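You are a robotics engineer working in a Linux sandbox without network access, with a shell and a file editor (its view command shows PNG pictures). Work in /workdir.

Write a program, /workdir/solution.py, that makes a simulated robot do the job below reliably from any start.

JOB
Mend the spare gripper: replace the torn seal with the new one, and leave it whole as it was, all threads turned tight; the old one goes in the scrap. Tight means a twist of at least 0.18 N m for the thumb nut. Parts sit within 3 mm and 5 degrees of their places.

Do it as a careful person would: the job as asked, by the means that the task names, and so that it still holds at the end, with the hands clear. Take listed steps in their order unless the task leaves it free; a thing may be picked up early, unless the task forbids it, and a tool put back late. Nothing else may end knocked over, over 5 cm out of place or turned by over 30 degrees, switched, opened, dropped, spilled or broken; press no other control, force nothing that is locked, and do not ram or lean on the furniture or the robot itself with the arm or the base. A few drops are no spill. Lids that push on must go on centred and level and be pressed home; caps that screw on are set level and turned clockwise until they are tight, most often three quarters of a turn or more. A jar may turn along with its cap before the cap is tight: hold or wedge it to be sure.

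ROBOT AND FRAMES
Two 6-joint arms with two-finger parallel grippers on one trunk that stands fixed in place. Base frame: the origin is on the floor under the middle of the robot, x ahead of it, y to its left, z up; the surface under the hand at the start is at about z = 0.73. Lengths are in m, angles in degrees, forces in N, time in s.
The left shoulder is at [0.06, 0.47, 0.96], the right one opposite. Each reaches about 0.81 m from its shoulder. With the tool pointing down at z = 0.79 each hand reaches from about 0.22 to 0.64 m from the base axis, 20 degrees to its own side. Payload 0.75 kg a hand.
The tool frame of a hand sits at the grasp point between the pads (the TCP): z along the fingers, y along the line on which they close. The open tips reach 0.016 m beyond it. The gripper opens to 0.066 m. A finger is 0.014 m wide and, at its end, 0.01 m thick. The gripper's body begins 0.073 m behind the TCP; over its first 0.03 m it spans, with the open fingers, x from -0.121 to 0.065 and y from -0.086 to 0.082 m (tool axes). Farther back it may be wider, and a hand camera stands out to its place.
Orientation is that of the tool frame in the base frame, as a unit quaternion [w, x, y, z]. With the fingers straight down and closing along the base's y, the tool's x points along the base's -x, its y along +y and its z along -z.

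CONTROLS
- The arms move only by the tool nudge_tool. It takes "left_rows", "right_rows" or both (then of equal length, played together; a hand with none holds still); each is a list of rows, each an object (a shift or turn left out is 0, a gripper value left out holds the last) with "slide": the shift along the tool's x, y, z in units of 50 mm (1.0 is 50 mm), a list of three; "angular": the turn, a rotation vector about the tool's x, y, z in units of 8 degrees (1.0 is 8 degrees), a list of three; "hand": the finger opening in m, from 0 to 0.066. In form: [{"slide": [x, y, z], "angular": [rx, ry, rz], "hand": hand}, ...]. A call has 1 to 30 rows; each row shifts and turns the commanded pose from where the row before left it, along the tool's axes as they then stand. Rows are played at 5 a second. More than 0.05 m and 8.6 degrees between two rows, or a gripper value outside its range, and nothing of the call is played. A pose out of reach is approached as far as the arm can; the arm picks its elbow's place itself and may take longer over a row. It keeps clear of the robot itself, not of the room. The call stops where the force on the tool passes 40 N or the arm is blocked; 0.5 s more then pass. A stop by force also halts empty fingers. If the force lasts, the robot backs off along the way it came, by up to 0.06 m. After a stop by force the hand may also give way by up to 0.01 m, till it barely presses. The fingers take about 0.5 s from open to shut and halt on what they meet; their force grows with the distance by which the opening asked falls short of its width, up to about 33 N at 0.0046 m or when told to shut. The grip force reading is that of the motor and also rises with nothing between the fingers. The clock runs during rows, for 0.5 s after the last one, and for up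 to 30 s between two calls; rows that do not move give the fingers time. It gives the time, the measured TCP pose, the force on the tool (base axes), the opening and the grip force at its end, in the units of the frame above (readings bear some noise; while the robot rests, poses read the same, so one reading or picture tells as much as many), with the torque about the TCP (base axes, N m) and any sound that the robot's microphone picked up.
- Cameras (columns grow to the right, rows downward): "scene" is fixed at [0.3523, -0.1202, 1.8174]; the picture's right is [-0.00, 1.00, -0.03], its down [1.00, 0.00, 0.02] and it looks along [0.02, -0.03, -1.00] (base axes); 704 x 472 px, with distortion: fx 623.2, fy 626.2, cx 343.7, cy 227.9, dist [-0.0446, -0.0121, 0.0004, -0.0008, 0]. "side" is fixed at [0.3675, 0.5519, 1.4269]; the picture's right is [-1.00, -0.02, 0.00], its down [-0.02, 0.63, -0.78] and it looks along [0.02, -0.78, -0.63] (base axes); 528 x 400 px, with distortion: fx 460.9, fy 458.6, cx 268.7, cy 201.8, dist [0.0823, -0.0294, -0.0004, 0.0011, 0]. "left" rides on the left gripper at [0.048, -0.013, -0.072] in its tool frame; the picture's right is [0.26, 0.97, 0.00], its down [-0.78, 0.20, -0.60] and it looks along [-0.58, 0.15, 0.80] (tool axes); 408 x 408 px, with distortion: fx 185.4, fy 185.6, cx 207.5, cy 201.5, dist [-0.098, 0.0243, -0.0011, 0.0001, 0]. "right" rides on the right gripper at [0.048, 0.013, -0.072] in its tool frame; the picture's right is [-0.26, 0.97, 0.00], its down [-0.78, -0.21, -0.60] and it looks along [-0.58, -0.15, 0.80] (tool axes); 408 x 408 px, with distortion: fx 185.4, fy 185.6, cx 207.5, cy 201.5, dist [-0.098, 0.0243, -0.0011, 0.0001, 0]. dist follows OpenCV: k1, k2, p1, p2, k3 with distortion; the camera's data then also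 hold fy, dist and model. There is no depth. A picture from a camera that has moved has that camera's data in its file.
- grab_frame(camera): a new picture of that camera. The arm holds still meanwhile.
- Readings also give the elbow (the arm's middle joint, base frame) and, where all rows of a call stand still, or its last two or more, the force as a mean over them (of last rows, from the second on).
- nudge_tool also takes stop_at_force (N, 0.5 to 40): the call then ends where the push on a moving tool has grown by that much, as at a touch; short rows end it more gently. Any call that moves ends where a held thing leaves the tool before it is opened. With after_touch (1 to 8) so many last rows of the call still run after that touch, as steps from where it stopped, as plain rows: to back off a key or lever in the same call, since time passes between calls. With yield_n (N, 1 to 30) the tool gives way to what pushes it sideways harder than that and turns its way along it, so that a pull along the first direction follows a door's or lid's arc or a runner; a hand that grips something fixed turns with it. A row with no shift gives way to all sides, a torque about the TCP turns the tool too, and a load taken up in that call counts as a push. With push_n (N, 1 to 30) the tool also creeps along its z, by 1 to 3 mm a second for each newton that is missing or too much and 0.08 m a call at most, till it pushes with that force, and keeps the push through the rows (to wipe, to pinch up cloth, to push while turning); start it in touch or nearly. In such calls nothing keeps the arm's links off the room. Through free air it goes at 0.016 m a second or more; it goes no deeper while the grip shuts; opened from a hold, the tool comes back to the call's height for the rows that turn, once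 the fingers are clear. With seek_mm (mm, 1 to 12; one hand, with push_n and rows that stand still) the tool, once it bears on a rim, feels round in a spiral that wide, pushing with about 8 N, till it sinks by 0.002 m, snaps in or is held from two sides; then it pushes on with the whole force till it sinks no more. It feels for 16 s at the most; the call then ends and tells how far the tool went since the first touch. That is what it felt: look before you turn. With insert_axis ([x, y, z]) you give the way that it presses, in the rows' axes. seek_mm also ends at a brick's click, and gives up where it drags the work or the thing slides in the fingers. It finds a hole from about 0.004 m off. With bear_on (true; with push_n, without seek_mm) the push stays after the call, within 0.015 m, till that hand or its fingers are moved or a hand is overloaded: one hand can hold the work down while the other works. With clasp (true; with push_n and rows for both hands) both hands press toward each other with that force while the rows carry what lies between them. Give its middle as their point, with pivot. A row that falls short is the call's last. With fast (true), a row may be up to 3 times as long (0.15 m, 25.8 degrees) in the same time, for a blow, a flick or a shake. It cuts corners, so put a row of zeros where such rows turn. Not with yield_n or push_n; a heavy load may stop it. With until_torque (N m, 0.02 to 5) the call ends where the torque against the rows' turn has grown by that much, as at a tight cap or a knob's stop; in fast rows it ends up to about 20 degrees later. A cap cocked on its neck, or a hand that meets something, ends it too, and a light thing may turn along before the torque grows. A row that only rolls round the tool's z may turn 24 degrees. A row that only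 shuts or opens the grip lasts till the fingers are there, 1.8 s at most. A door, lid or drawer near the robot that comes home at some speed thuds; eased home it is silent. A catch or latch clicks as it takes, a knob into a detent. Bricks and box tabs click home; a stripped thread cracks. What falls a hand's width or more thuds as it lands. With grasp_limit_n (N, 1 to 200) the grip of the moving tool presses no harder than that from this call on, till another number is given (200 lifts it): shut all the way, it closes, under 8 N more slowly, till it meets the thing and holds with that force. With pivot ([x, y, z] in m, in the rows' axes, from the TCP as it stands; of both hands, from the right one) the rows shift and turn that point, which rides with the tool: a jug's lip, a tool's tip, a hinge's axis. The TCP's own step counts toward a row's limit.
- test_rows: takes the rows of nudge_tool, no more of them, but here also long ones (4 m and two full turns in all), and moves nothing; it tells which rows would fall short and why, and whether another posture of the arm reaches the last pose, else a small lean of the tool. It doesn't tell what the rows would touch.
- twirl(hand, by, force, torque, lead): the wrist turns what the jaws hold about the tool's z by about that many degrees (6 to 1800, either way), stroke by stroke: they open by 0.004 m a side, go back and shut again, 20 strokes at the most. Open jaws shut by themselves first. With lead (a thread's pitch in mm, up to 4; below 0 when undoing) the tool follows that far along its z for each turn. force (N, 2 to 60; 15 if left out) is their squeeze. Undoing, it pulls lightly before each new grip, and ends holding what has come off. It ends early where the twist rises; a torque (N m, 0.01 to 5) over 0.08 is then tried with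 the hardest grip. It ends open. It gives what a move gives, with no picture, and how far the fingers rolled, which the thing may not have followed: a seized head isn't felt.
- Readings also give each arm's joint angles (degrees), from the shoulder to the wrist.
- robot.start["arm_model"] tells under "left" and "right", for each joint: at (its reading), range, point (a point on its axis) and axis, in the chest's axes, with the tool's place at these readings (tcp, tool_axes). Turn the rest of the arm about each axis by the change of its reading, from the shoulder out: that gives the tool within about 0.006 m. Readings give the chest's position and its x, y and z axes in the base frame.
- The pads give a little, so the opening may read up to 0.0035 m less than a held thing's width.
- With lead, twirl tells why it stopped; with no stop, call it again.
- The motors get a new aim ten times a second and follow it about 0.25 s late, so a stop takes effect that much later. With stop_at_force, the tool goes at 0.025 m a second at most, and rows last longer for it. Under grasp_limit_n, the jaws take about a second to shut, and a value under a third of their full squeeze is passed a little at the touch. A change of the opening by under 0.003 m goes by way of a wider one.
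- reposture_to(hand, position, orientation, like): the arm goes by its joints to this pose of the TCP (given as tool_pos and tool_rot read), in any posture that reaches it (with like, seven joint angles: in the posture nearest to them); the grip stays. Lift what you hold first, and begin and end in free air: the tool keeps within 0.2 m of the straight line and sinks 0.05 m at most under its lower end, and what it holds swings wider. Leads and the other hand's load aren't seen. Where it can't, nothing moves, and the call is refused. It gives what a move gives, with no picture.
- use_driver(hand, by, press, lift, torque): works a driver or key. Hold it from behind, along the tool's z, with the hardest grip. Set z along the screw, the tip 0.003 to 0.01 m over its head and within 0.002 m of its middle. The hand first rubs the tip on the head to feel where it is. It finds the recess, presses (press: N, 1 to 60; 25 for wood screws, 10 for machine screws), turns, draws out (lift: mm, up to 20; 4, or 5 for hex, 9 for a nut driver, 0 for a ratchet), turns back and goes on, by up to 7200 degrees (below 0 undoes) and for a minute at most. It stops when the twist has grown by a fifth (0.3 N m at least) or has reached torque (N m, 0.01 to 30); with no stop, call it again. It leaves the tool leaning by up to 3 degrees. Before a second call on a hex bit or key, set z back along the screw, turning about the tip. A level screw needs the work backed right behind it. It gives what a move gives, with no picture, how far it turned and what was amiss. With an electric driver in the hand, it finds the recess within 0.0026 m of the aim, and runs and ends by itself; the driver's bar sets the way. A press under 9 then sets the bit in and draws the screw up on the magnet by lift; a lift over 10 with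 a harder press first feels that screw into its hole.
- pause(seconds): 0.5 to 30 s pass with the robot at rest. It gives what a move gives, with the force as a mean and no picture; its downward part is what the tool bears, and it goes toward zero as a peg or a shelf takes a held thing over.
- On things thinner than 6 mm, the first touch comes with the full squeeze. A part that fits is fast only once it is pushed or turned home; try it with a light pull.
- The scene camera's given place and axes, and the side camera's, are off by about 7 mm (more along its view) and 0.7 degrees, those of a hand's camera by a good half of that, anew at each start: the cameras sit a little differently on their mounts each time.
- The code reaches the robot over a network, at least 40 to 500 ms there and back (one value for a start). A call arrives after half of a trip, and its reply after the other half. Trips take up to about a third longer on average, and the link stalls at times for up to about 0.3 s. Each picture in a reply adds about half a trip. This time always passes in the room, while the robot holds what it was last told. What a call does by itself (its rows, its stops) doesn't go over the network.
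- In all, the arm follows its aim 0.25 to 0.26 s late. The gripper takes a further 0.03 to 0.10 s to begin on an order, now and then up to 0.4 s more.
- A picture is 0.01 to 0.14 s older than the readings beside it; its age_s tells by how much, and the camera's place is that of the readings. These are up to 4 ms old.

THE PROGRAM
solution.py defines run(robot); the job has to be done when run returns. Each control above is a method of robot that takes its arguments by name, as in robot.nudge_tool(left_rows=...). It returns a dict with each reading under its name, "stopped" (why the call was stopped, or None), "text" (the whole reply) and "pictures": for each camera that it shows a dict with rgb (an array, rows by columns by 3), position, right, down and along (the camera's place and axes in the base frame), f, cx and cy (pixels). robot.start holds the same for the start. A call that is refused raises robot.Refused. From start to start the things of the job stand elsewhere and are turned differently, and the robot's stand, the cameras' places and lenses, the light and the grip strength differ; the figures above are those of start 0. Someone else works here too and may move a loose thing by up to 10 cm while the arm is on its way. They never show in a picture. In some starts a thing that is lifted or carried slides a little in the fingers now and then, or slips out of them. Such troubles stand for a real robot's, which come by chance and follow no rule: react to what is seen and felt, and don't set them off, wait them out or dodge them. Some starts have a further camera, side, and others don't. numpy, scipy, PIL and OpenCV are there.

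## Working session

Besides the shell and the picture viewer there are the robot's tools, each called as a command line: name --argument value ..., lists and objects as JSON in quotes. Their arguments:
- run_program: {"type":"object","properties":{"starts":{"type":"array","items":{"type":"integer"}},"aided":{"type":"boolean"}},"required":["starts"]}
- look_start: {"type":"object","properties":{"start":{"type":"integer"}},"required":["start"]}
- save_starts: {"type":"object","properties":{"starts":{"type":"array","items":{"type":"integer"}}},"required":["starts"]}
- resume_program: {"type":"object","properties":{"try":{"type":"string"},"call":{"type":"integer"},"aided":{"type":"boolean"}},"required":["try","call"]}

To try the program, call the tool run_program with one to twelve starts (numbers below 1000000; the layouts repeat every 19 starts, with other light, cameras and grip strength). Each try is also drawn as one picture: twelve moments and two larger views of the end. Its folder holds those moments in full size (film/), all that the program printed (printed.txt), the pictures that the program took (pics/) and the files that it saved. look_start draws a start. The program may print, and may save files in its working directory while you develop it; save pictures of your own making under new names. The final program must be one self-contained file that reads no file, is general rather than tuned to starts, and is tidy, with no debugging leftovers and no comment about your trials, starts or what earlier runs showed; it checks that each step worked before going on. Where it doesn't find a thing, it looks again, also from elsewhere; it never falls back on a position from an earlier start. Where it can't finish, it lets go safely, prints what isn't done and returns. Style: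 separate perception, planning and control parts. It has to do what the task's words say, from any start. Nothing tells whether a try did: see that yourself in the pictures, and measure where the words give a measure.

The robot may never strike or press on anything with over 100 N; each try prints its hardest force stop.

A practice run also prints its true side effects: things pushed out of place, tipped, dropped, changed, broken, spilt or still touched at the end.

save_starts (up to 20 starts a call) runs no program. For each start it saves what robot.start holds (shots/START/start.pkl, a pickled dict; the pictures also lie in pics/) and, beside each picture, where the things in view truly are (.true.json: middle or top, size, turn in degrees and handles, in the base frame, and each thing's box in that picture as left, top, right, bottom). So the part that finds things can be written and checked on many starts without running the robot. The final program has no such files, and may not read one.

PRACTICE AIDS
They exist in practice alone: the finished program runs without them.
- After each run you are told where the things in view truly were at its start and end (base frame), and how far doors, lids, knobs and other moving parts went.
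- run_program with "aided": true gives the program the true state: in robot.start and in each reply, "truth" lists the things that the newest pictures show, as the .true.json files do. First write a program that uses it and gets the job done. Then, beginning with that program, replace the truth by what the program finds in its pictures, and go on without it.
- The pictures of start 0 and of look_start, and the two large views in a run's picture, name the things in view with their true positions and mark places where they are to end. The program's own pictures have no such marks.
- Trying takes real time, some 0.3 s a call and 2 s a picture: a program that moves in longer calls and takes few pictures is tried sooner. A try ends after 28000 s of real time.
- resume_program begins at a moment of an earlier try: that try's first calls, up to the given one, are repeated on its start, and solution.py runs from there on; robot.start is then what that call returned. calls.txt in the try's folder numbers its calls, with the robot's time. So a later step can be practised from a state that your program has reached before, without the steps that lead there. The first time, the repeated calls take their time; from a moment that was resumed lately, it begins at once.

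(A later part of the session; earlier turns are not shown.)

```bash
cd /workdir && awk '/BRING new seal/{f=1} f' runs/023_start16/dev.txt | head -90 | cut -c1-210
```

```text
 163  462 BRING new seal seat
 163  462  plan left  cost 0.47 from (503.1 122.6 11.3 yaw 4 tilt 0) tool (503.1 122.6 23.8 yaw -86 lean 0) to (300.0 10.0 0.8 yaw 0 tilt 0) tool (300.0 10.0 13.3 yaw -90 lean 0) 2.3s
 164  470   went right (301.2 -350.9 319.7 yaw -0 lean 0) miss [ 1.22  1.71 -0.32] F [1.5 0.7 1.8]
 165  475   went left (505.3 122.5 70.3 yaw -86 lean 0) miss [ 2.23 -0.13  2.94] F [ 0.3 -0.4 -0.6]
 166  475   locate p21 new seal (505.1 113.2 12.4 yaw 3 tilt 3) m0.79/n340 [1.4 -9.6 1.1 | 0.3 2.6 -1.0] true-bel [ 3.62 -2.17  1.63] tilt 0
 166  475 >>> trying again: the new seal lies otherwise than planned
 166  475  plan left  cost 0.54 from (505.1 113.2 12.4 yaw 3 tilt 3) tool (505.7 113.2 25.3 yaw 93 lean 3) to (300.0 10.0 0.3 yaw -45 tilt 0) tool (300.0 10.0 13.3 yaw 45 lean 0) 2.9s
 167  486   went left (507.7 112.9 67.3 yaw 93 lean 2) miss [-0.01 -0.19 -0.97] F [ 4.2 -3.6 -1.2]
 168  486   locate p22 new seal (504.8 114.5 12.3 yaw 3 tilt 0) m0.83/n333 [-0.3 1.4 -0.1 | -0.3 -2.6 -0.0] true-bel [ 4.23 -3.54  1.69] tilt 0
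 171  494   grip 0.0 tool (505.0 115.0 24.6 yaw 93 lean 0) part  F [-3.   2.3  0.1] w 53.3
 172  498   went left (299.5 11.6 22.7 yaw 45 lean 0) miss [-0.82  1.3  -3.91] F [ 1.8 -2.6 -1.9]
 173  501   let go (300.4 9.9 2.0 yaw -45 tilt 0) F [ 0.  -0.8  5.7]
 174  502   grip 64.0 tool (301.3 9.2 14.5 yaw 45 lean 0) part  F [ 1.2 -2.1  3.1] w 64.7
 176  505   locate p23 new seal (300.5 9.6 -1.9 yaw -45 tilt 0) m0.96/n334 [0.3 -0.1 -3.9 | -0.1 -0.2 -0.1] true-bel [ 2.49 -3.63  1.91] tilt 0
 176  505  plan right final cost 0.10 from (300.5 9.6 -2.7 yaw -45 tilt 0) tool (300.5 9.6 13.8 yaw 45 lean 0) to (415.5 -123.7 109.3 yaw 2 tilt 0) tool (415.5 -123.7 125.8 yaw 92 lean 0) 0.1s
 177  511   went left (300.7 352.1 320.3 yaw 0 lean 0) miss [ 0.73 -0.33  0.28] F [1.4 0.  0.8]
 178  517   went right (301.6 8.2 55.0 yaw 45 lean 0) miss [ 1.08 -1.4   1.7 ] F [ 0.7  2.8 -0.6]
 179  517   locate p24 new seal (305.1 12.9 -2.6 yaw -45 tilt 0) m0.93/n340 [0.9 5.6 -0.7 | 0.0 0.0 0.2] true-bel [-2.12 -6.94  2.6 ] tilt 0
 183  526   settle False 2 miss [1.3 2.8 5.5 | 0.4 -0.1 1.4]
 184  527   grip 0.0 tool (306.0 15.9 19.5 yaw 47 lean 0) part  F [-1.9 -3.5  1.2] w 53.5
 185  532   went right (416.7 -121.2 185.7 yaw 92 lean 0) miss [ 1.39 -0.34 -4.47] F [ 4.2  3.7 -1.4]
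 186  532   hold p25 True m0.89/n306 [2.6 0.2 0.1 | -0.6 0.3 -1.3] true-bel [-5.38 -9.26  3.28] tilt 1
 186  532   stand p25 right False m0.36/n14 innov [-0.4 -0.0 0.1 | 0.0 0.1 0.0] 0.1s
 188  537   settle True 1 miss [0.1 0.4 0.0 | 0.1 -0.0 0.1]
 189  539   sink 7.6 tool (412.3 -121.5 167.6 yaw 94 lean 0) part (415.1 -123.7 145.6 yaw 2 tilt 0) F [-3.9 -4.2 -1.4] w 53.5
 190  545   stir 4.5 tool (413.0 -121.6 167.1 yaw 94 lean 0) part (415.9 -123.9 145.1 yaw 2 tilt 0) F [-2.3 -2.2 -1.4] w 53.5
 191  551   stir 5.0 tool (415.4 -122.1 163.7 yaw 94 lean 0) part (418.3 -124.4 141.7 yaw 2 tilt 0) F [ 3.8  3.6 -2.6] w 53.5
 194  556   settle False 3 miss [1.1 -0.2 1.8 | 0.4 0.0 -0.1]
 195  558   sink 9.4 tool (415.5 -123.0 160.8 yaw 93 lean 1) part (418.3 -125.1 138.8 yaw 2 tilt 0) F [2.4 1.5 0.9] w 53.5
 196  564   stir 4.0 tool (415.7 -123.0 160.7 yaw 93 lean 1) part (418.3 -125.0 138.6 yaw 2 tilt 1) F [4.4 1.6 5.1] w 53.5
 197  570   stir 4.8 tool (415.9 -122.8 160.8 yaw 93 lean 2) part (418.2 -124.7 138.7 yaw 2 tilt 2) F [-1.7 -2.1  0.7] w 53.5
 198  574   went right (411.0 -122.4 187.1 yaw 94 lean 0) miss [-1.59 -0.84 -3.03] F [ 0.8  0.  -2.2]
 199  574   hold p26 True m0.90/n306 [0.2 -0.1 0.2 | -1.1 -0.4 0.5] true-bel [-5.88 -9.44  2.76] tilt 1
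 199  574   stand p26 right False  innov [0.0 0.0 0.0 | 0.0 0.0 0.0] 0.0s
 203  582   settle True 3 miss [0.3 -0.3 -0.2 | -0.4 -0.1 0.0]
 204  584   sink 7.3 tool (412.5 -122.2 167.1 yaw 93 lean 1) part (415.3 -124.2 145.2 yaw 2 tilt 0) F [-2.3 -0.3 -1.2] w 53.5
 205  590   stir 4.1 tool (412.9 -121.4 166.9 yaw 93 lean 2) part (415.7 -123.4 145.0 yaw 2 tilt 0) F [4.6 4.2 4.2] w 53.5
 206  596   stir 4.9 tool (415.6 -124.1 161.7 yaw 93 lean 1) part (418.3 -126.2 139.8 yaw 2 tilt 1) F [ 3.4  1.5 -2.1] w 53.5
 210  603   settle False 3 miss [-0.7 0.8 1.6 | -0.2 -0.2 0.3]
 211  606   sink 9.1 tool (412.3 -120.5 166.7 yaw 93 lean 2) part (415.3 -122.3 144.8 yaw 3 tilt 1) F [-2.3 -3.3  9.2] w 53.5
 212  612   stir 10.0 tool (413.2 -120.1 166.8 yaw 94 lean 2) part (416.3 -122.0 145.0 yaw 3 tilt 1) F [ 0.5  0.7 11.7] w 53.5
 213  618   stir 11.2 tool (414.0 -120.1 166.0 yaw 94 lean 1) part (417.2 -122.0 144.2 yaw 3 tilt 1) F [ 0.2 -0.5 11. ] w 53.5
 214  620   went right (410.1 -122.8 185.4 yaw 93 lean 1) miss [-2.51 -1.   -4.6 ] F [-1.5 -1.6 -2.2]
 215  620   hold p27 True m0.91/n307 [-0.0 0.1 0.3 | 1.5 0.4 0.4] true-bel [ -5.87 -10.16   3.2 ] tilt 1
 215  620   stand p27 right False  innov [0.0 0.0 0.0 | 0.0 0.0 0.0] 0.0s
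 217  625   settle True 1 miss [0.2 -0.2 -0.4 | 0.4 0.2 -0.0]
 218  628   sink 7.2 tool (412.9 -120.9 166.6 yaw 93 lean 1) part (415.9 -123.1 145.1 yaw 2 tilt 0) F [-0.7 -0.1  2.8] w 53.5
 219  634   stir 4.0 tool (415.3 -122.5 160.7 yaw 92 lean 0) part (418.3 -124.9 139.2 yaw 2 tilt 0) F [ 3.1  1.6 -1.1] w 53.5
 223  641   settle False 3 miss [-0.8 1.0 2.1 | 0.8 0.9 -0.1]
 224  644   sink 9.7 tool (412.6 -119.9 166.7 yaw 92 lean 1) part (415.3 -121.9 145.1 yaw 2 tilt 1) F [-4.4 -4.7  6. ] w 53.5
 225  649   stir 10.3 tool (414.1 -118.8 166.3 yaw 93 lean 1) part (416.8 -121.0 144.8 yaw 2 tilt 1) F [-0.7 -0.6 10.4] w 53.5
 226  655   stir 11.0 tool (415.9 -118.7 154.5 yaw 92 lean 1) part (418.4 -121.2 132.9 yaw 2 tilt 1) F [ 4.9  3.6 -5. ] w 53.5
 227  658   let go (419.0 -120.4 108.6 yaw 2 tilt 1) F [4.  3.4 2.3]
 228  660   grip 64.0 tool (415.9 -118.3 130.2 yaw 92 lean 1) part  F [-3.3 -3.6 -1.2] w 64.3
 230  663   locate p28 new seal (420.1 -121.1 109.2 yaw 2 tilt 0) m0.80/n279 [1.0 -0.7 0.6 | -0.7 0.5 0.5] true-bel [-7.06 -9.92  2.76] tilt 0
 230  663  plan right final cost 0.05 from (420.1 -121.1 109.2 yaw 2 tilt 0) tool (420.1 -121.1 126.4 yaw 92 lean 0) to (415.5 -123.7 109.3 yaw 2 tilt 0) tool (415.5 -123.7 126.5 yaw 92 lean 0) 0.0s
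 231  666   went right (419.0 -119.9 167.2 yaw 92 lean 0) miss [-1.04  1.14  1.97] F [-4.5 -3.8 -1.1]
 232  666   locate p29 new seal (420.0 -121.2 109.1 yaw 2 tilt 0) m0.80/n285 [-0.1 -0.1 -0.2 | 0.0 0.0 0.0] true-bel [-7.   -9.81  2.93] tilt 0
 235  674   grip 0.0 tool (417.5 -118.9 126.0 yaw 92 lean 0) part  F [1.8 2.4 2.2] w 53.1
 236  678   went right (414.8 -121.6 184.0 yaw 92 lean 0) miss [-0.54 -0.27 -0.97] F [-0.9 -1.2 -1.8]
 237  678   hold p30 True m0.91/n309 [2.7 2.2 -0.2 | -0.4 0.5 0.0] true-bel [-5.57 -9.44  3.1 ] tilt 0
 237  678   stand p30 right False  innov [0.0 0.0 0.0 | 0.0 0.0 0.0] 0.0s
 239  683   settle True 1 miss [-0.2 -0.2 -1.5 | 0.0 0.0 -0.1]
 240  685   sink 6.1 tool (412.4 -124.1 162.8 yaw 92 lean 1) part (415.3 -124.0 145.7 yaw 2 tilt 0) F [-2.3 -2.   0. ] w 53.1
 241  691   stir 4.5 tool (412.9 -123.5 162.3 yaw 92 lean 1) part (415.7 -123.5 145.2 yaw 2 tilt 0) F [-2.7 -2.4  2.1] w 53.1
 242  697   stir 5.1 tool (415.6 -123.7 156.3 yaw 92 lean 0) part (418.3 -123.7 139.2 yaw 2 tilt 0) F [ 5.7  5.1 -0.7] w 53.1
 245  702   settle False 3 miss [1.3 -0.0 1.4 | 0.2 0.0 -0.2]
 246  705   sink 9.0 tool (415.5 -125.0 156.1 yaw 92 lean 0) part (418.3 -124.9 138.9 yaw 2 tilt 0) F [5.7 3.7 3.2] w 53.1
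 247  710   stir 4.1 tool (415.7 -125.2 156.0 yaw 92 lean 1) part (418.2 -125.0 138.8 yaw 2 tilt 1) F [6.1 4.8 4.5] w 53.1
 248  717   stir 5.0 tool (416.0 -125.4 156.0 yaw 92 lean 2) part (418.3 -125.2 138.8 yaw 2 tilt 2) F [4.9 2.4 3.9] w 53.1
 249  720   went right (410.9 -123.6 185.8 yaw 92 lean 0) miss [-1.69  0.2   0.62] F [-1.3 -1.1 -2.7]
 250  720   hold p31 True m0.92/n309 [0.1 -0.1 0.0 | -1.0 -0.3 0.3] true-bel [-5.8  -9.51  3.25] tilt 1
 250  720   stand p31 right False  innov [0.0 0.0 0.0 | 0.0 0.0 0.0] 0.0s
 252  725   settle True 1 miss [-0.2 -0.6 0.5 | -0.1 0.1 -0.1]
 253  727   sink 8.0 tool (413.1 -124.2 162.1 yaw 92 lean 1) part (415.9 -124.0 145.0 yaw 2 tilt 0) F [ 0.1 -0.2  2.8] w 53.1
 254  733   stir 3.9 tool (415.6 -124.5 157.0 yaw 92 lean 1) part (418.4 -124.3 139.9 yaw 2 tilt 1) F [ 5.2  4.  -1.4] w 53.1
 257  738   settle False 3 miss [-0.4 0.7 1.9 | -0.4 0.5 0.1]
 258  740   sink 9.5 tool (413.1 -122.6 162.3 yaw 92 lean 1) part (415.9 -122.4 145.2 yaw 2 tilt 0) F [-5.4 -4.  11.6] w 53.1
 259  746   stir 10.4 tool (415.2 -122.6 160.4 yaw 92 lean 1) part (418.0 -122.5 143.3 yaw 3 tilt 1) F [3.7 2.7 5.4] w 53.1
 260  752   stir 9.5 tool (415.9 -124.7 155.2 yaw 92 lean 1) part (418.5 -124.8 138.1 yaw 2 tilt 2) F [ 2.9  2.  10.6] w 53.1
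 261  755   went right (411.5 -122.9 179.5 yaw 92 lean 1) miss [-1.12  1.08 -5.68] F [-3.7 -2.4 -2.5]
 262  755   hold p32 True m0.89/n309 [-0.0 -0.1 0.6 | 0.9 0.2 -0.0] true-bel [-6.28 -9.19  2.94] tilt 1
 262  755   stand p32 right False  innov [0.0 0.0 0.0 | 0.0 0.0 0.0] 0.0s
 264  761   sink 6.2 tool (412.0 -123.1 162.1 yaw 92 lean 1) part (415.0 -123.2 145.7 yaw 2 tilt 0) F [-3.9 -3.5 -1.3] w 53.1
 265  767   stir 4.6 tool (413.6 -121.9 161.5 yaw 92 lean 1) part (416.6 -122.0 145.0 yaw 2 tilt 0) F [3.2 4.1 4.1] w 53.1
 266  773   stir 4.9 tool (415.5 -124.4 156.1 yaw 92 lean 1) part (418.3 -124.7 139.7 yaw 2 tilt 1) F [-0.2 -2.  -3.7] w 53.1
 269  778   settle False 3 miss [-0.2 0.7 1.7 | -0.3 -0.2 -0.1]
 270  780   sink 9.3 tool (413.1 -122.2 161.3 yaw 92 lean 1) part (416.2 -122.2 144.9 yaw 2 tilt 1) F [1.2 1.8 7.5] w 53.1
 271  786   stir 10.1 tool (415.4 -124.1 155.1 yaw 92 lean 1) part (418.3 -124.3 138.7 yaw 2 tilt 1) F [7.5 6.2 2.9] w 53.1
 272  792   stir 4.9 tool (415.8 -124.4 154.7 yaw 91 lean 0) part (418.6 -124.5 138.3 yaw 1 tilt 1) F [0.7 0.  4. ] w 53.1
```

```bash
cd /workdir && grep "stand p\|BRING\|plan \|search" runs/023_start16/dev.txt | head -60 | cut -c1-200; awk '/BRING new seal/{f=1} f' runs/023_start16/dev.txt | grep "stand p\|locate\|>>>" | cut -c1-170 | tail -40
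```

```text
   6   12   stand p3 right True m0.85/n770 m0.85/n770 m0.25/n391 innov [-413.3 138.4 -726.1 | -0.2 -2.7 -0.1] 5.4s
   8   23   stand p4 right True m0.85/n622 innov [-4.1 -5.4 0.7 | 0.1 -0.1 -0.1] 0.4s
  11   32   stand p5 right True m0.88/n602 innov [-0.3 2.2 -1.7 | -0.4 -0.2 0.1] 0.4s
  14   43   stand p6 left True m0.71/n741 m0.34/n373 m0.24/n479 innov [89.3 53.0 -11.4 | 3.8 -3.6 -8.9] 3.8s
  16   50   stand p7 left True m0.74/n769 innov [0.5 -0.7 0.3 | -0.1 -0.1 0.3] 0.4s
  16   50   search p1 scrap tray () (514.2 -389.8 -11.8 yaw 4 tilt 0) m0.94/n100 m0.94/n100 m0.94/n100 true-bel [-10.21 -10.16  11.78] tilt 0 2.0s
  16   50   search p7 new seal () (496.3 121.9 6.0 yaw 6 tilt 2) m0.78/n196 m0.79/n195 m0.34/n278 true-bel [ 12.57 -10.73   7.99] tilt 0 1.6s
  16   50 BRING finger table
  16   50  plan right  cost 0.32 from (414.4 -103.0 126.0 yaw 4 tilt 0) tool (414.6 -106.0 176.0 yaw 94 lean 0) to (541.3 -219.3 -6.0 yaw -60 tilt 0) tool (538.7 -220.8 44.0 yaw 30 lean 0) 1.2s
  19   70   stand p8 right True m0.87/n582 innov [-5.1 -0.1 -0.1 | -0.0 0.1 -0.0] 0.4s
  29   95 BRING finger table
  29   95  plan right  cost 0.37 from (419.1 -149.9 124.0 yaw -176 tilt 0) tool (418.9 -146.9 174.0 yaw -86 lean 0) to (379.3 -481.3 -8.0 yaw 150 tilt 0) tool (380.8 -478.7 42.0 yaw -120 lean 0) 1.2s
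  31  102   stand p10 right True m0.89/n551 innov [6.2 3.6 0.6 | -0.5 -0.4 0.0] 0.3s
  39  124 BRING thumb nut table
  39  124  plan right  cost 0.21 from (412.8 -62.5 125.5 yaw 3 tilt 0) tool (412.8 -62.5 144.7 yaw -87 lean 0) to (290.0 -210.0 -5.5 yaw 0 tilt 0) tool (290.0 -210.0 13.7 yaw -90 lean 0) 8.1s
  41  138   stand p12 right True m0.91/n510 innov [-0.8 -0.0 0.3 | -0.1 0.1 -0.1] 0.2s
  87  260 BRING thumb nut table
  87  260  plan right  cost 0.48 from (418.7 -188.4 124.9 yaw 3 tilt 0) tool (418.7 -188.4 144.0 yaw -102 lean 0) to (290.0 -140.0 -6.1 yaw 0 tilt 0) tool (290.0 -140.0 13.0 yaw -90 lean 0) 3.3s
  89  268   stand p14 right True m0.93/n349 innov [4.5 -0.4 0.1 | 0.2 -0.1 -0.1] 0.2s
 141  405 BRING cover plate table
 141  405  plan right  cost 0.39 from (416.0 -123.6 118.4 yaw 2 tilt 0) tool (416.0 -123.6 130.9 yaw -88 lean 0) to (350.0 -310.0 -0.1 yaw -15 tilt 0) tool (350.0 -310.0 12.4 yaw -105 lean 0) 3.2s
 143  412   stand p16 right True m0.91/n444 innov [0.1 0.3 0.5 | -0.1 -0.1 -0.1] 0.2s
 151  432 BRING torn seal tray
 151  432  plan right final cost 0.02 from (415.7 -123.7 108.6 yaw 2 tilt 0) tool (415.7 -123.7 121.1 yaw -88 lean 0) to (505.7 -389.5 3.6 yaw 2 tilt 0) tool (505.7 -389.5 16.1 yaw -88 lean 0) 0.6s
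 153  437   stand p18 right True m0.91/n426 innov [0.8 0.5 0.7 | -0.2 0.1 0.0] 0.2s
 163  462 BRING new seal seat
 163  462  plan left  cost 0.47 from (503.1 122.6 11.3 yaw 4 tilt 0) tool (503.1 122.6 23.8 yaw -86 lean 0) to (300.0 10.0 0.8 yaw 0 tilt 0) tool (300.0 10.0 13.3 yaw -90 lean 0) 2.3s
 166  475  plan left  cost 0.54 from (505.1 113.2 12.4 yaw 3 tilt 3) tool (505.7 113.2 25.3 yaw 93 lean 3) to (300.0 10.0 0.3 yaw -45 tilt 0) tool (300.0 10.0 13.3 yaw 45 lean 0) 2.9s
 176  505  plan right final cost 0.10 from (300.5 9.6 -2.7 yaw -45 tilt 0) tool (300.5 9.6 13.8 yaw 45 lean 0) to (415.5 -123.7 109.3 yaw 2 tilt 0) tool (415.5 -123.7 125.8 yaw 92 lean 0) 0.1s
 186  532   stand p25 right False m0.36/n14 innov [-0.4 -0.0 0.1 | 0.0 0.1 0.0] 0.1s
 199  574   stand p26 right False  innov [0.0 0.0 0.0 | 0.0 0.0 0.0] 0.0s
 215  620   stand p27 right False  innov [0.0 0.0 0.0 | 0.0 0.0 0.0] 0.0s
 230  663  plan right final cost 0.05 from (420.1 -121.1 109.2 yaw 2 tilt 0) tool (420.1 -121.1 126.4 yaw 92 lean 0) to (415.5 -123.7 109.3 yaw 2 tilt 0) tool (415.5 -123.7 126.5 yaw 92 lean 0) 0.0s
 237  678   stand p30 right False  innov [0.0 0.0 0.0 | 0.0 0.0 0.0] 0.0s
 250  720   stand p31 right False  innov [0.0 0.0 0.0 | 0.0 0.0 0.0] 0.0s
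 262  755   stand p32 right False  innov [0.0 0.0 0.0 | 0.0 0.0 0.0] 0.0s
 278  807  plan right final cost 0.07 from (302.9 9.4 -2.7 yaw 1 tilt 0) tool (302.9 9.4 13.8 yaw 91 lean 0) to (415.5 -123.7 109.3 yaw 2 tilt 0) tool (415.5 -123.7 125.8 yaw 92 lean 0) 0.1s
 287  826   stand p35 right False m0.09/n54 innov [-0.5 -0.0 0.1 | -0.0 0.1 -0.0] 0.1s
 301  870   stand p36 right False  innov [0.0 0.0 0.0 | 0.0 0.0 0.0] 0.0s
 313  906   stand p37 right False  innov [0.0 0.0 0.0 | 0.0 0.0 0.0] 0.0s
 329  954  plan right final cost 0.07 from (299.9 11.6 -2.7 yaw 0 tilt 0) tool (299.9 11.6 13.8 yaw 90 lean 0) to (415.5 -123.7 109.3 yaw 2 tilt 0) tool (415.5 -123.7 125.8 yaw 92 lean 0) 0.1s
 338  972   stand p40 right False m0.04/n54 innov [-0.5 -0.0 0.1 | -0.0 0.1 -0.0] 0.1s
 352 1016   stand p41 right False  innov [0.0 0.0 0.0 | 0.0 0.0 0.0] 0.0s
 367 1062   stand p42 right False  innov [0.0 0.0 0.0 | 0.0 0.0 0.0] 0.0s
 384 1115  plan right final cost 0.07 from (296.0 11.7 -2.7 yaw 1 tilt 0) tool (296.0 11.7 13.8 yaw 91 lean 0) to (415.5 -123.7 109.3 yaw 2 tilt 0) tool (415.5 -123.7 125.8 yaw 92 lean 0) 0.1s
 393 1133   stand p45 right False m0.00/n56 innov [0.7 0.0 -0.1 | -0.0 -0.1 -0.0] 0.0s
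 409 1180   stand p46 right False  innov [0.0 0.0 0.0 | 0.0 0.0 0.0] 0.0s
 422 1218   stand p47 right False  innov [0.0 0.0 0.0 | 0.0 0.0 0.0] 0.0s
 440 1270  plan right final cost 0.02 from (420.0 -120.3 109.2 yaw 2 tilt 0) tool (419.6 -110.3 119.4 yaw 92 lean 0) to (415.5 -123.7 109.3 yaw 2 tilt 0) tool (415.1 -113.7 119.6 yaw 92 lean 0) 0.0s
 448 1287   stand p50 right False  innov [0.0 0.0 0.0 | 0.0 0.0 0.0] 0.0s
 461 1329   stand p51 right False  innov [0.0 0.0 0.0 | 0.0 0.0 0.0] 0.0s
 473 1365   stand p52 right False  innov [0.0 0.0 0.0 | 0.0 0.0 0.0] 0.0s
 493 1425  plan right final cost 0.01 from (299.4 14.6 0.8 yaw 2 tilt 0) tool (299.4 14.6 13.8 yaw 92 lean 0) to (415.5 -123.7 109.3 yaw 2 tilt 0) tool (415.5 -123.7 122.3 yaw 92 lean 0) 0.0s
 501 1442  plan right final cost 0.08 from (299.2 13.9 0.8 yaw 2 tilt 0) tool (299.2 13.9 13.8 yaw -88 lean 0) to (415.5 -123.7 109.3 yaw 2 tilt 0) tool (415.5 -123.7 122.3 yaw -88 lean 0) 0.1s
 510 1464  plan right final cost 0.16 from (292.4 10.9 0.8 yaw 2 tilt 0) tool (292.4 10.9 13.8 yaw -88 lean 0) to (415.5 -123.7 109.3 yaw 2 tilt 0) tool (415.5 -123.7 122.3 yaw -88 lean 0) 0.3s
 518 1480  plan right final cost 0.22 from (292.4 11.0 0.8 yaw 2 tilt 0) tool (292.4 11.0 13.8 yaw 92 lean 0) to (415.5 -123.7 109.3 yaw 2 tilt 0) tool (415.5 -123.7 122.3 yaw 92 lean 0) 0.3s
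 278  807   locate p33 new seal (302.9 9.4 -2.3 yaw 1 tilt 0) m0.92/n336 [2.4 -0.8 -5.6 | -0.1 0.0 0.1] true-bel [-2.89 -9.43  2.35] tilt 0
 280  811   locate p34 new seal (302.6 9.3 -2.6 yaw 1 tilt 0) m0.93/n337 [-0.3 -0.1 -0.3 | 0.0 0.0 0.0] true-bel [-2.56 -9.33  2.63] tilt 0
 287  826   stand p35 right False m0.09/n54 innov [-0.5 -0.0 0.1 | -0.0 0.1 -0.0] 0.1s
 301  870   stand p36 right False  innov [0.0 0.0 0.0 | 0.0 0.0 0.0] 0.0s
 313  906   stand p37 right False  innov [0.0 0.0 0.0 | 0.0 0.0 0.0] 0.0s
 323  938 >>> trying again: the new seal does not go on
 329  954   locate p38 new seal (299.9 11.6 -2.3 yaw 0 tilt 0) m0.87/n333 [1.2 -0.7 -1.2 | -0.4 0.0 0.1] true-bel [-1.86 -9.64  2.34] tilt 0
 331  957   locate p39 new seal (299.9 10.9 -2.6 yaw 0 tilt 0) m0.91/n335 [0.0 -0.7 -0.3 | 0.0 0.0 0.0] true-bel [-1.88 -8.94  2.6 ] tilt 0
 338  972   stand p40 right False m0.04/n54 innov [-0.5 -0.0 0.1 | -0.0 0.1 -0.0] 0.1s
 352 1016   stand p41 right False  innov [0.0 0.0 0.0 | 0.0 0.0 0.0] 0.0s
 367 1062   stand p42 right False  innov [0.0 0.0 0.0 | 0.0 0.0 0.0] 0.0s
 378 1100 >>> trying again: the new seal does not go on
 384 1115   locate p43 new seal (296.0 11.7 -2.4 yaw 1 tilt 0) m0.89/n333 [1.5 -0.6 -1.4 | -0.1 -0.5 0.1] true-bel [-2.05 -9.7   2.43] tilt 0
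 386 1118   locate p44 new seal (295.9 11.5 -2.4 yaw 1 tilt 0) m0.89/n334 [-0.2 -0.2 0.0 | 0.0 0.0 0.0] true-bel [-1.86 -9.51  2.38] tilt 0
 393 1133   stand p45 right False m0.00/n56 innov [0.7 0.0 -0.1 | -0.0 -0.1 -0.0] 0.0s
 409 1180   stand p46 right False  innov [0.0 0.0 0.0 | 0.0 0.0 0.0] 0.0s
 422 1218   stand p47 right False  innov [0.0 0.0 0.0 | 0.0 0.0 0.0] 0.0s
 440 1270   locate p48 new seal (420.0 -120.3 109.2 yaw 2 tilt 0) m0.88/n271 [1.1 -0.2 -0.1 | -0.8 1.0 0.1] true-bel [ -7.01 -10.7    2.84] tilt 0
 442 1274   locate p49 new seal (419.7 -121.3 109.1 yaw 2 tilt 0) m0.75/n272 [-0.3 -1.0 -0.0 | 0.0 0.0 0.0] true-bel [-6.72 -9.67  2.87] tilt 0
 448 1287   stand p50 right False  innov [0.0 0.0 0.0 | 0.0 0.0 0.0] 0.0s
 461 1329   stand p51 right False  innov [0.0 0.0 0.0 | 0.0 0.0 0.0] 0.0s
 473 1365   stand p52 right False  innov [0.0 0.0 0.0 | 0.0 0.0 0.0] 0.0s
 487 1409 >>> trying again: the new seal does not go on
 493 1425   locate p53 new seal (299.4 14.6 -2.6 yaw 2 tilt 0) m0.88/n322 [2.7 -1.2 -11.4 | -0.5 -0.2 0.5] true-bel [-2.37 -9.63  2.6 ] tilt 0
 495 1428   locate p54 new seal (299.2 13.9 -2.6 yaw 2 tilt 0) m0.94/n335 [-0.2 -0.7 0.0 | 0.0 0.0 -0.0] true-bel [-2.22 -8.88  2.57] tilt 0
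 499 1437 >>> trying again: the jaws met something on their way to the new seal
 504 1450   locate p55 new seal (292.4 10.9 -2.9 yaw 2 tilt 0) m0.99/n340 [-6.9 -2.8 -0.3 | 0.0 0.0 -0.0] true-bel [ 4.61 -5.87  2.91] tilt 0
 508 1459 >>> trying again: the jaws met something on their way to the new seal
 512 1466   locate p56 new seal (292.4 11.0 -2.9 yaw 2 tilt 0) m0.98/n340 [0.0 0.1 0.0 | 0.0 0.0 0.0] true-bel [ 4.59 -6.    2.86] tilt 0
 516 1476 >>> trying again: the jaws met something on their way to the new seal
 520 1487   locate p57 new seal (299.2 14.4 -2.5 yaw 2 tilt 0) m0.88/n340 [6.9 3.2 0.4 | 0.0 0.0 -0.0] true-bel [-2.23 -9.43  2.49] tilt 0
 524 1497 >>> trying again: the jaws met something on their way to the new seal
 524 1497 >>> stopped: the new seal could not be brought to the seat
 527 1506 >>> not done: new seal to the seat
 527 1506 >>> not done: cover plate to the seat
 527 1506 >>> not done: thumb nut to the seat
 527 1506 >>> not done: thumb nut to the seat
 527 1506 >>> not done: finger to the seat
 527 1506 >>> not done: finger to the seat
 527 1506 >>> not done: torn seal to the tray
```

```bash
cd /workdir && cat src/d_calibration.py; cat t12.py
```

```text
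# ----------------------------------------------------------------------------
# Perception: where the hands truly are
# ----------------------------------------------------------------------------

class Calibration:
    """Kalman filter over each arm's joint offsets and local error, and the place of the spare gripper."""

    BLOCK = {"left": 0, "right": 12}
    STAND = slice(24, 28)
    LOCAL = spread(1.0, 0.22)
    JITTER = spread(0.35, 0.06)

    def __init__(self, linkages, angles):
        self.linkages = linkages
        self.state = np.zeros(28)
        self.covariance = np.eye(28)
        self.anchor = {}
        for side, first in self.BLOCK.items():
            lever = linkages[side].jacobian(angles[side])[:3]
            information = np.eye(6) / (2.5 * DEG) ** 2 + lever.T @ lever / (10 * MM) ** 2
            self.covariance[first:first + 6, first:first + 6] = np.linalg.inv(information)
            self.covariance[first + 6:first + 12, first + 6:first + 12] = self.LOCAL
            self.anchor[side] = linkages[side].tool(angles[side])

    def place_stand(self, T):
        self.state[self.STAND] = *T[:3, 3], yaw_of(T)
        self.covariance[self.STAND, :] = self.covariance[:, self.STAND] = 0
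        self.covariance[self.STAND, self.STAND] = np.diag([0.05, 0.05, 0.005, 10 * DEG]) ** 2

    def stand(self, state=None):
        x, y, z, yaw = (self.state if state is None else state)[self.STAND]
        return upright((x, y, z), yaw)

    def offsets(self, side):
        return self.state[self.BLOCK[side]:][:6]

    def _local(self, side, read, state):
        """The local error, which fades with the distance from where it was seen."""
        away = gap(self.anchor[side], read)
        keep = np.exp(-np.linalg.norm(away[:3]) / 0.25 - np.linalg.norm(away[3:]) / (150 * DEG))
        return keep, keep * state[self.BLOCK[side] + 6:][:6]

    def true_tool(self, side, q, state=None):
        state = self.state if state is None else state
        linkage = self.linkages[side]
        T = linkage.tool(q + state[self.BLOCK[side]:][:6])
        _, local = self._local(side, linkage.tool(q), state)
        return pose(T[:3, 3] + local[:3], rot(local[3:]) @ T[:3, :3])

    def angles_for(self, side, T):
        """The angles that the motors read when the tool truly is at T."""
        linkage, offsets = self.linkages[side], self.offsets(side)
        _, local = self._local(side, linkage.tool(linkage.angles(T) - offsets), self.state)
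        return linkage.angles(pose(T[:3, 3] - local[:3], rot(-local[3:]) @ T[:3, :3])) - offsets

    def move_anchor(self, side, q):
        read = self.linkages[side].tool(q)
        keep, local = self._local(side, read, self.state)
        part = slice(self.BLOCK[side] + 6, self.BLOCK[side] + 12)
        self.state[part] = local
        self.covariance[part, :] *= keep
        self.covariance[:, part] *= keep
        self.covariance[part, part] += (1 - keep ** 2) * self.LOCAL
        self.anchor[side] = read

    def _linearise(self, side, q, mount, state):
        def seen(values):
            return inv(self.true_tool(side, q, values) @ mount) @ self.stand(values)
        T = seen(state)
        slope = np.zeros((6, 28))
        for k in [*range(self.BLOCK[side], self.BLOCK[side] + 12), *range(24, 28)]:
            slope[:, k] = gap(T, seen(state + 1e-4 * np.eye(28)[k])) / 1e-4
        carry = adjoint(inv(mount @ T))
        return T, slope, carry @ self.JITTER @ carry.T

    def expect(self, side, q, mount):
        """The spare gripper's expected pose in a hand camera's frame, and its covariance."""
        self.move_anchor(side, q)
        T, slope, jitter = self._linearise(side, q, mount, self.state)
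        return T, slope @ self.covariance @ slope.T + jitter

    def update(self, side, q, mount, fit):
        self.move_anchor(side, q)
        state = self.state.copy()
        noise = np.linalg.inv(fit.information + np.linalg.inv(spread(200, 60)))
        for _ in range(3):
            T, slope, jitter = self._linearise(side, q, mount, state)
            gain = self.covariance @ slope.T @ np.linalg.inv(slope @ self.covariance @ slope.T + jitter + noise)
            state = self.state + gain @ (gap(T, fit.T) + slope @ (state - self.state))
        self.state = state
        self.covariance -= gain @ slope @ self.covariance
        self.covariance = (self.covariance + self.covariance.T) / 2
from dev import *
class R: Refused=Exception
ims=[]
for a in sys.argv[1:]:
    run,ck=a.split(':')
    n,job=load('runs/%s/ck_%02d.pkl'%(run,int(ck)),R());b=job.bench;ter=Terrain(b)
    im=cv2.applyColorMap(np.uint8(np.clip(ter.height/0.2,0,1)**.5*255),cv2.COLORMAP_JET);im[(ter.height==0)&b.bare]=(200,200,200);im[(ter.height==0)&~b.bare]=(120,120,120)
    for t in b.things:
        if t.spot is not None: cv2.polylines(im,[cv2.convexHull(np.int32(map_pixels(apply(t.spot,t.kind.hull))))],1,(0,0,0))
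    for arm in job.arms:
        c=np.int32(map_pixels(arm.linkage.shoulder[None])[0])
        for r in (.48,.56,.6): cv2.circle(im,tuple(map(int,c)),int(r/CELL),(255,255,255))
    im=im[:,:560].copy();cv2.putText(im,a,(5,20),0,.6,(0,0,0),2);ims.append(im)
while len(ims)%2: ims.append(ims[0]*0)
cv2.imwrite('tmp/m.png',np.vstack([np.hstack(ims[i:i+2]) for i in range(0,len(ims),2)]))
```

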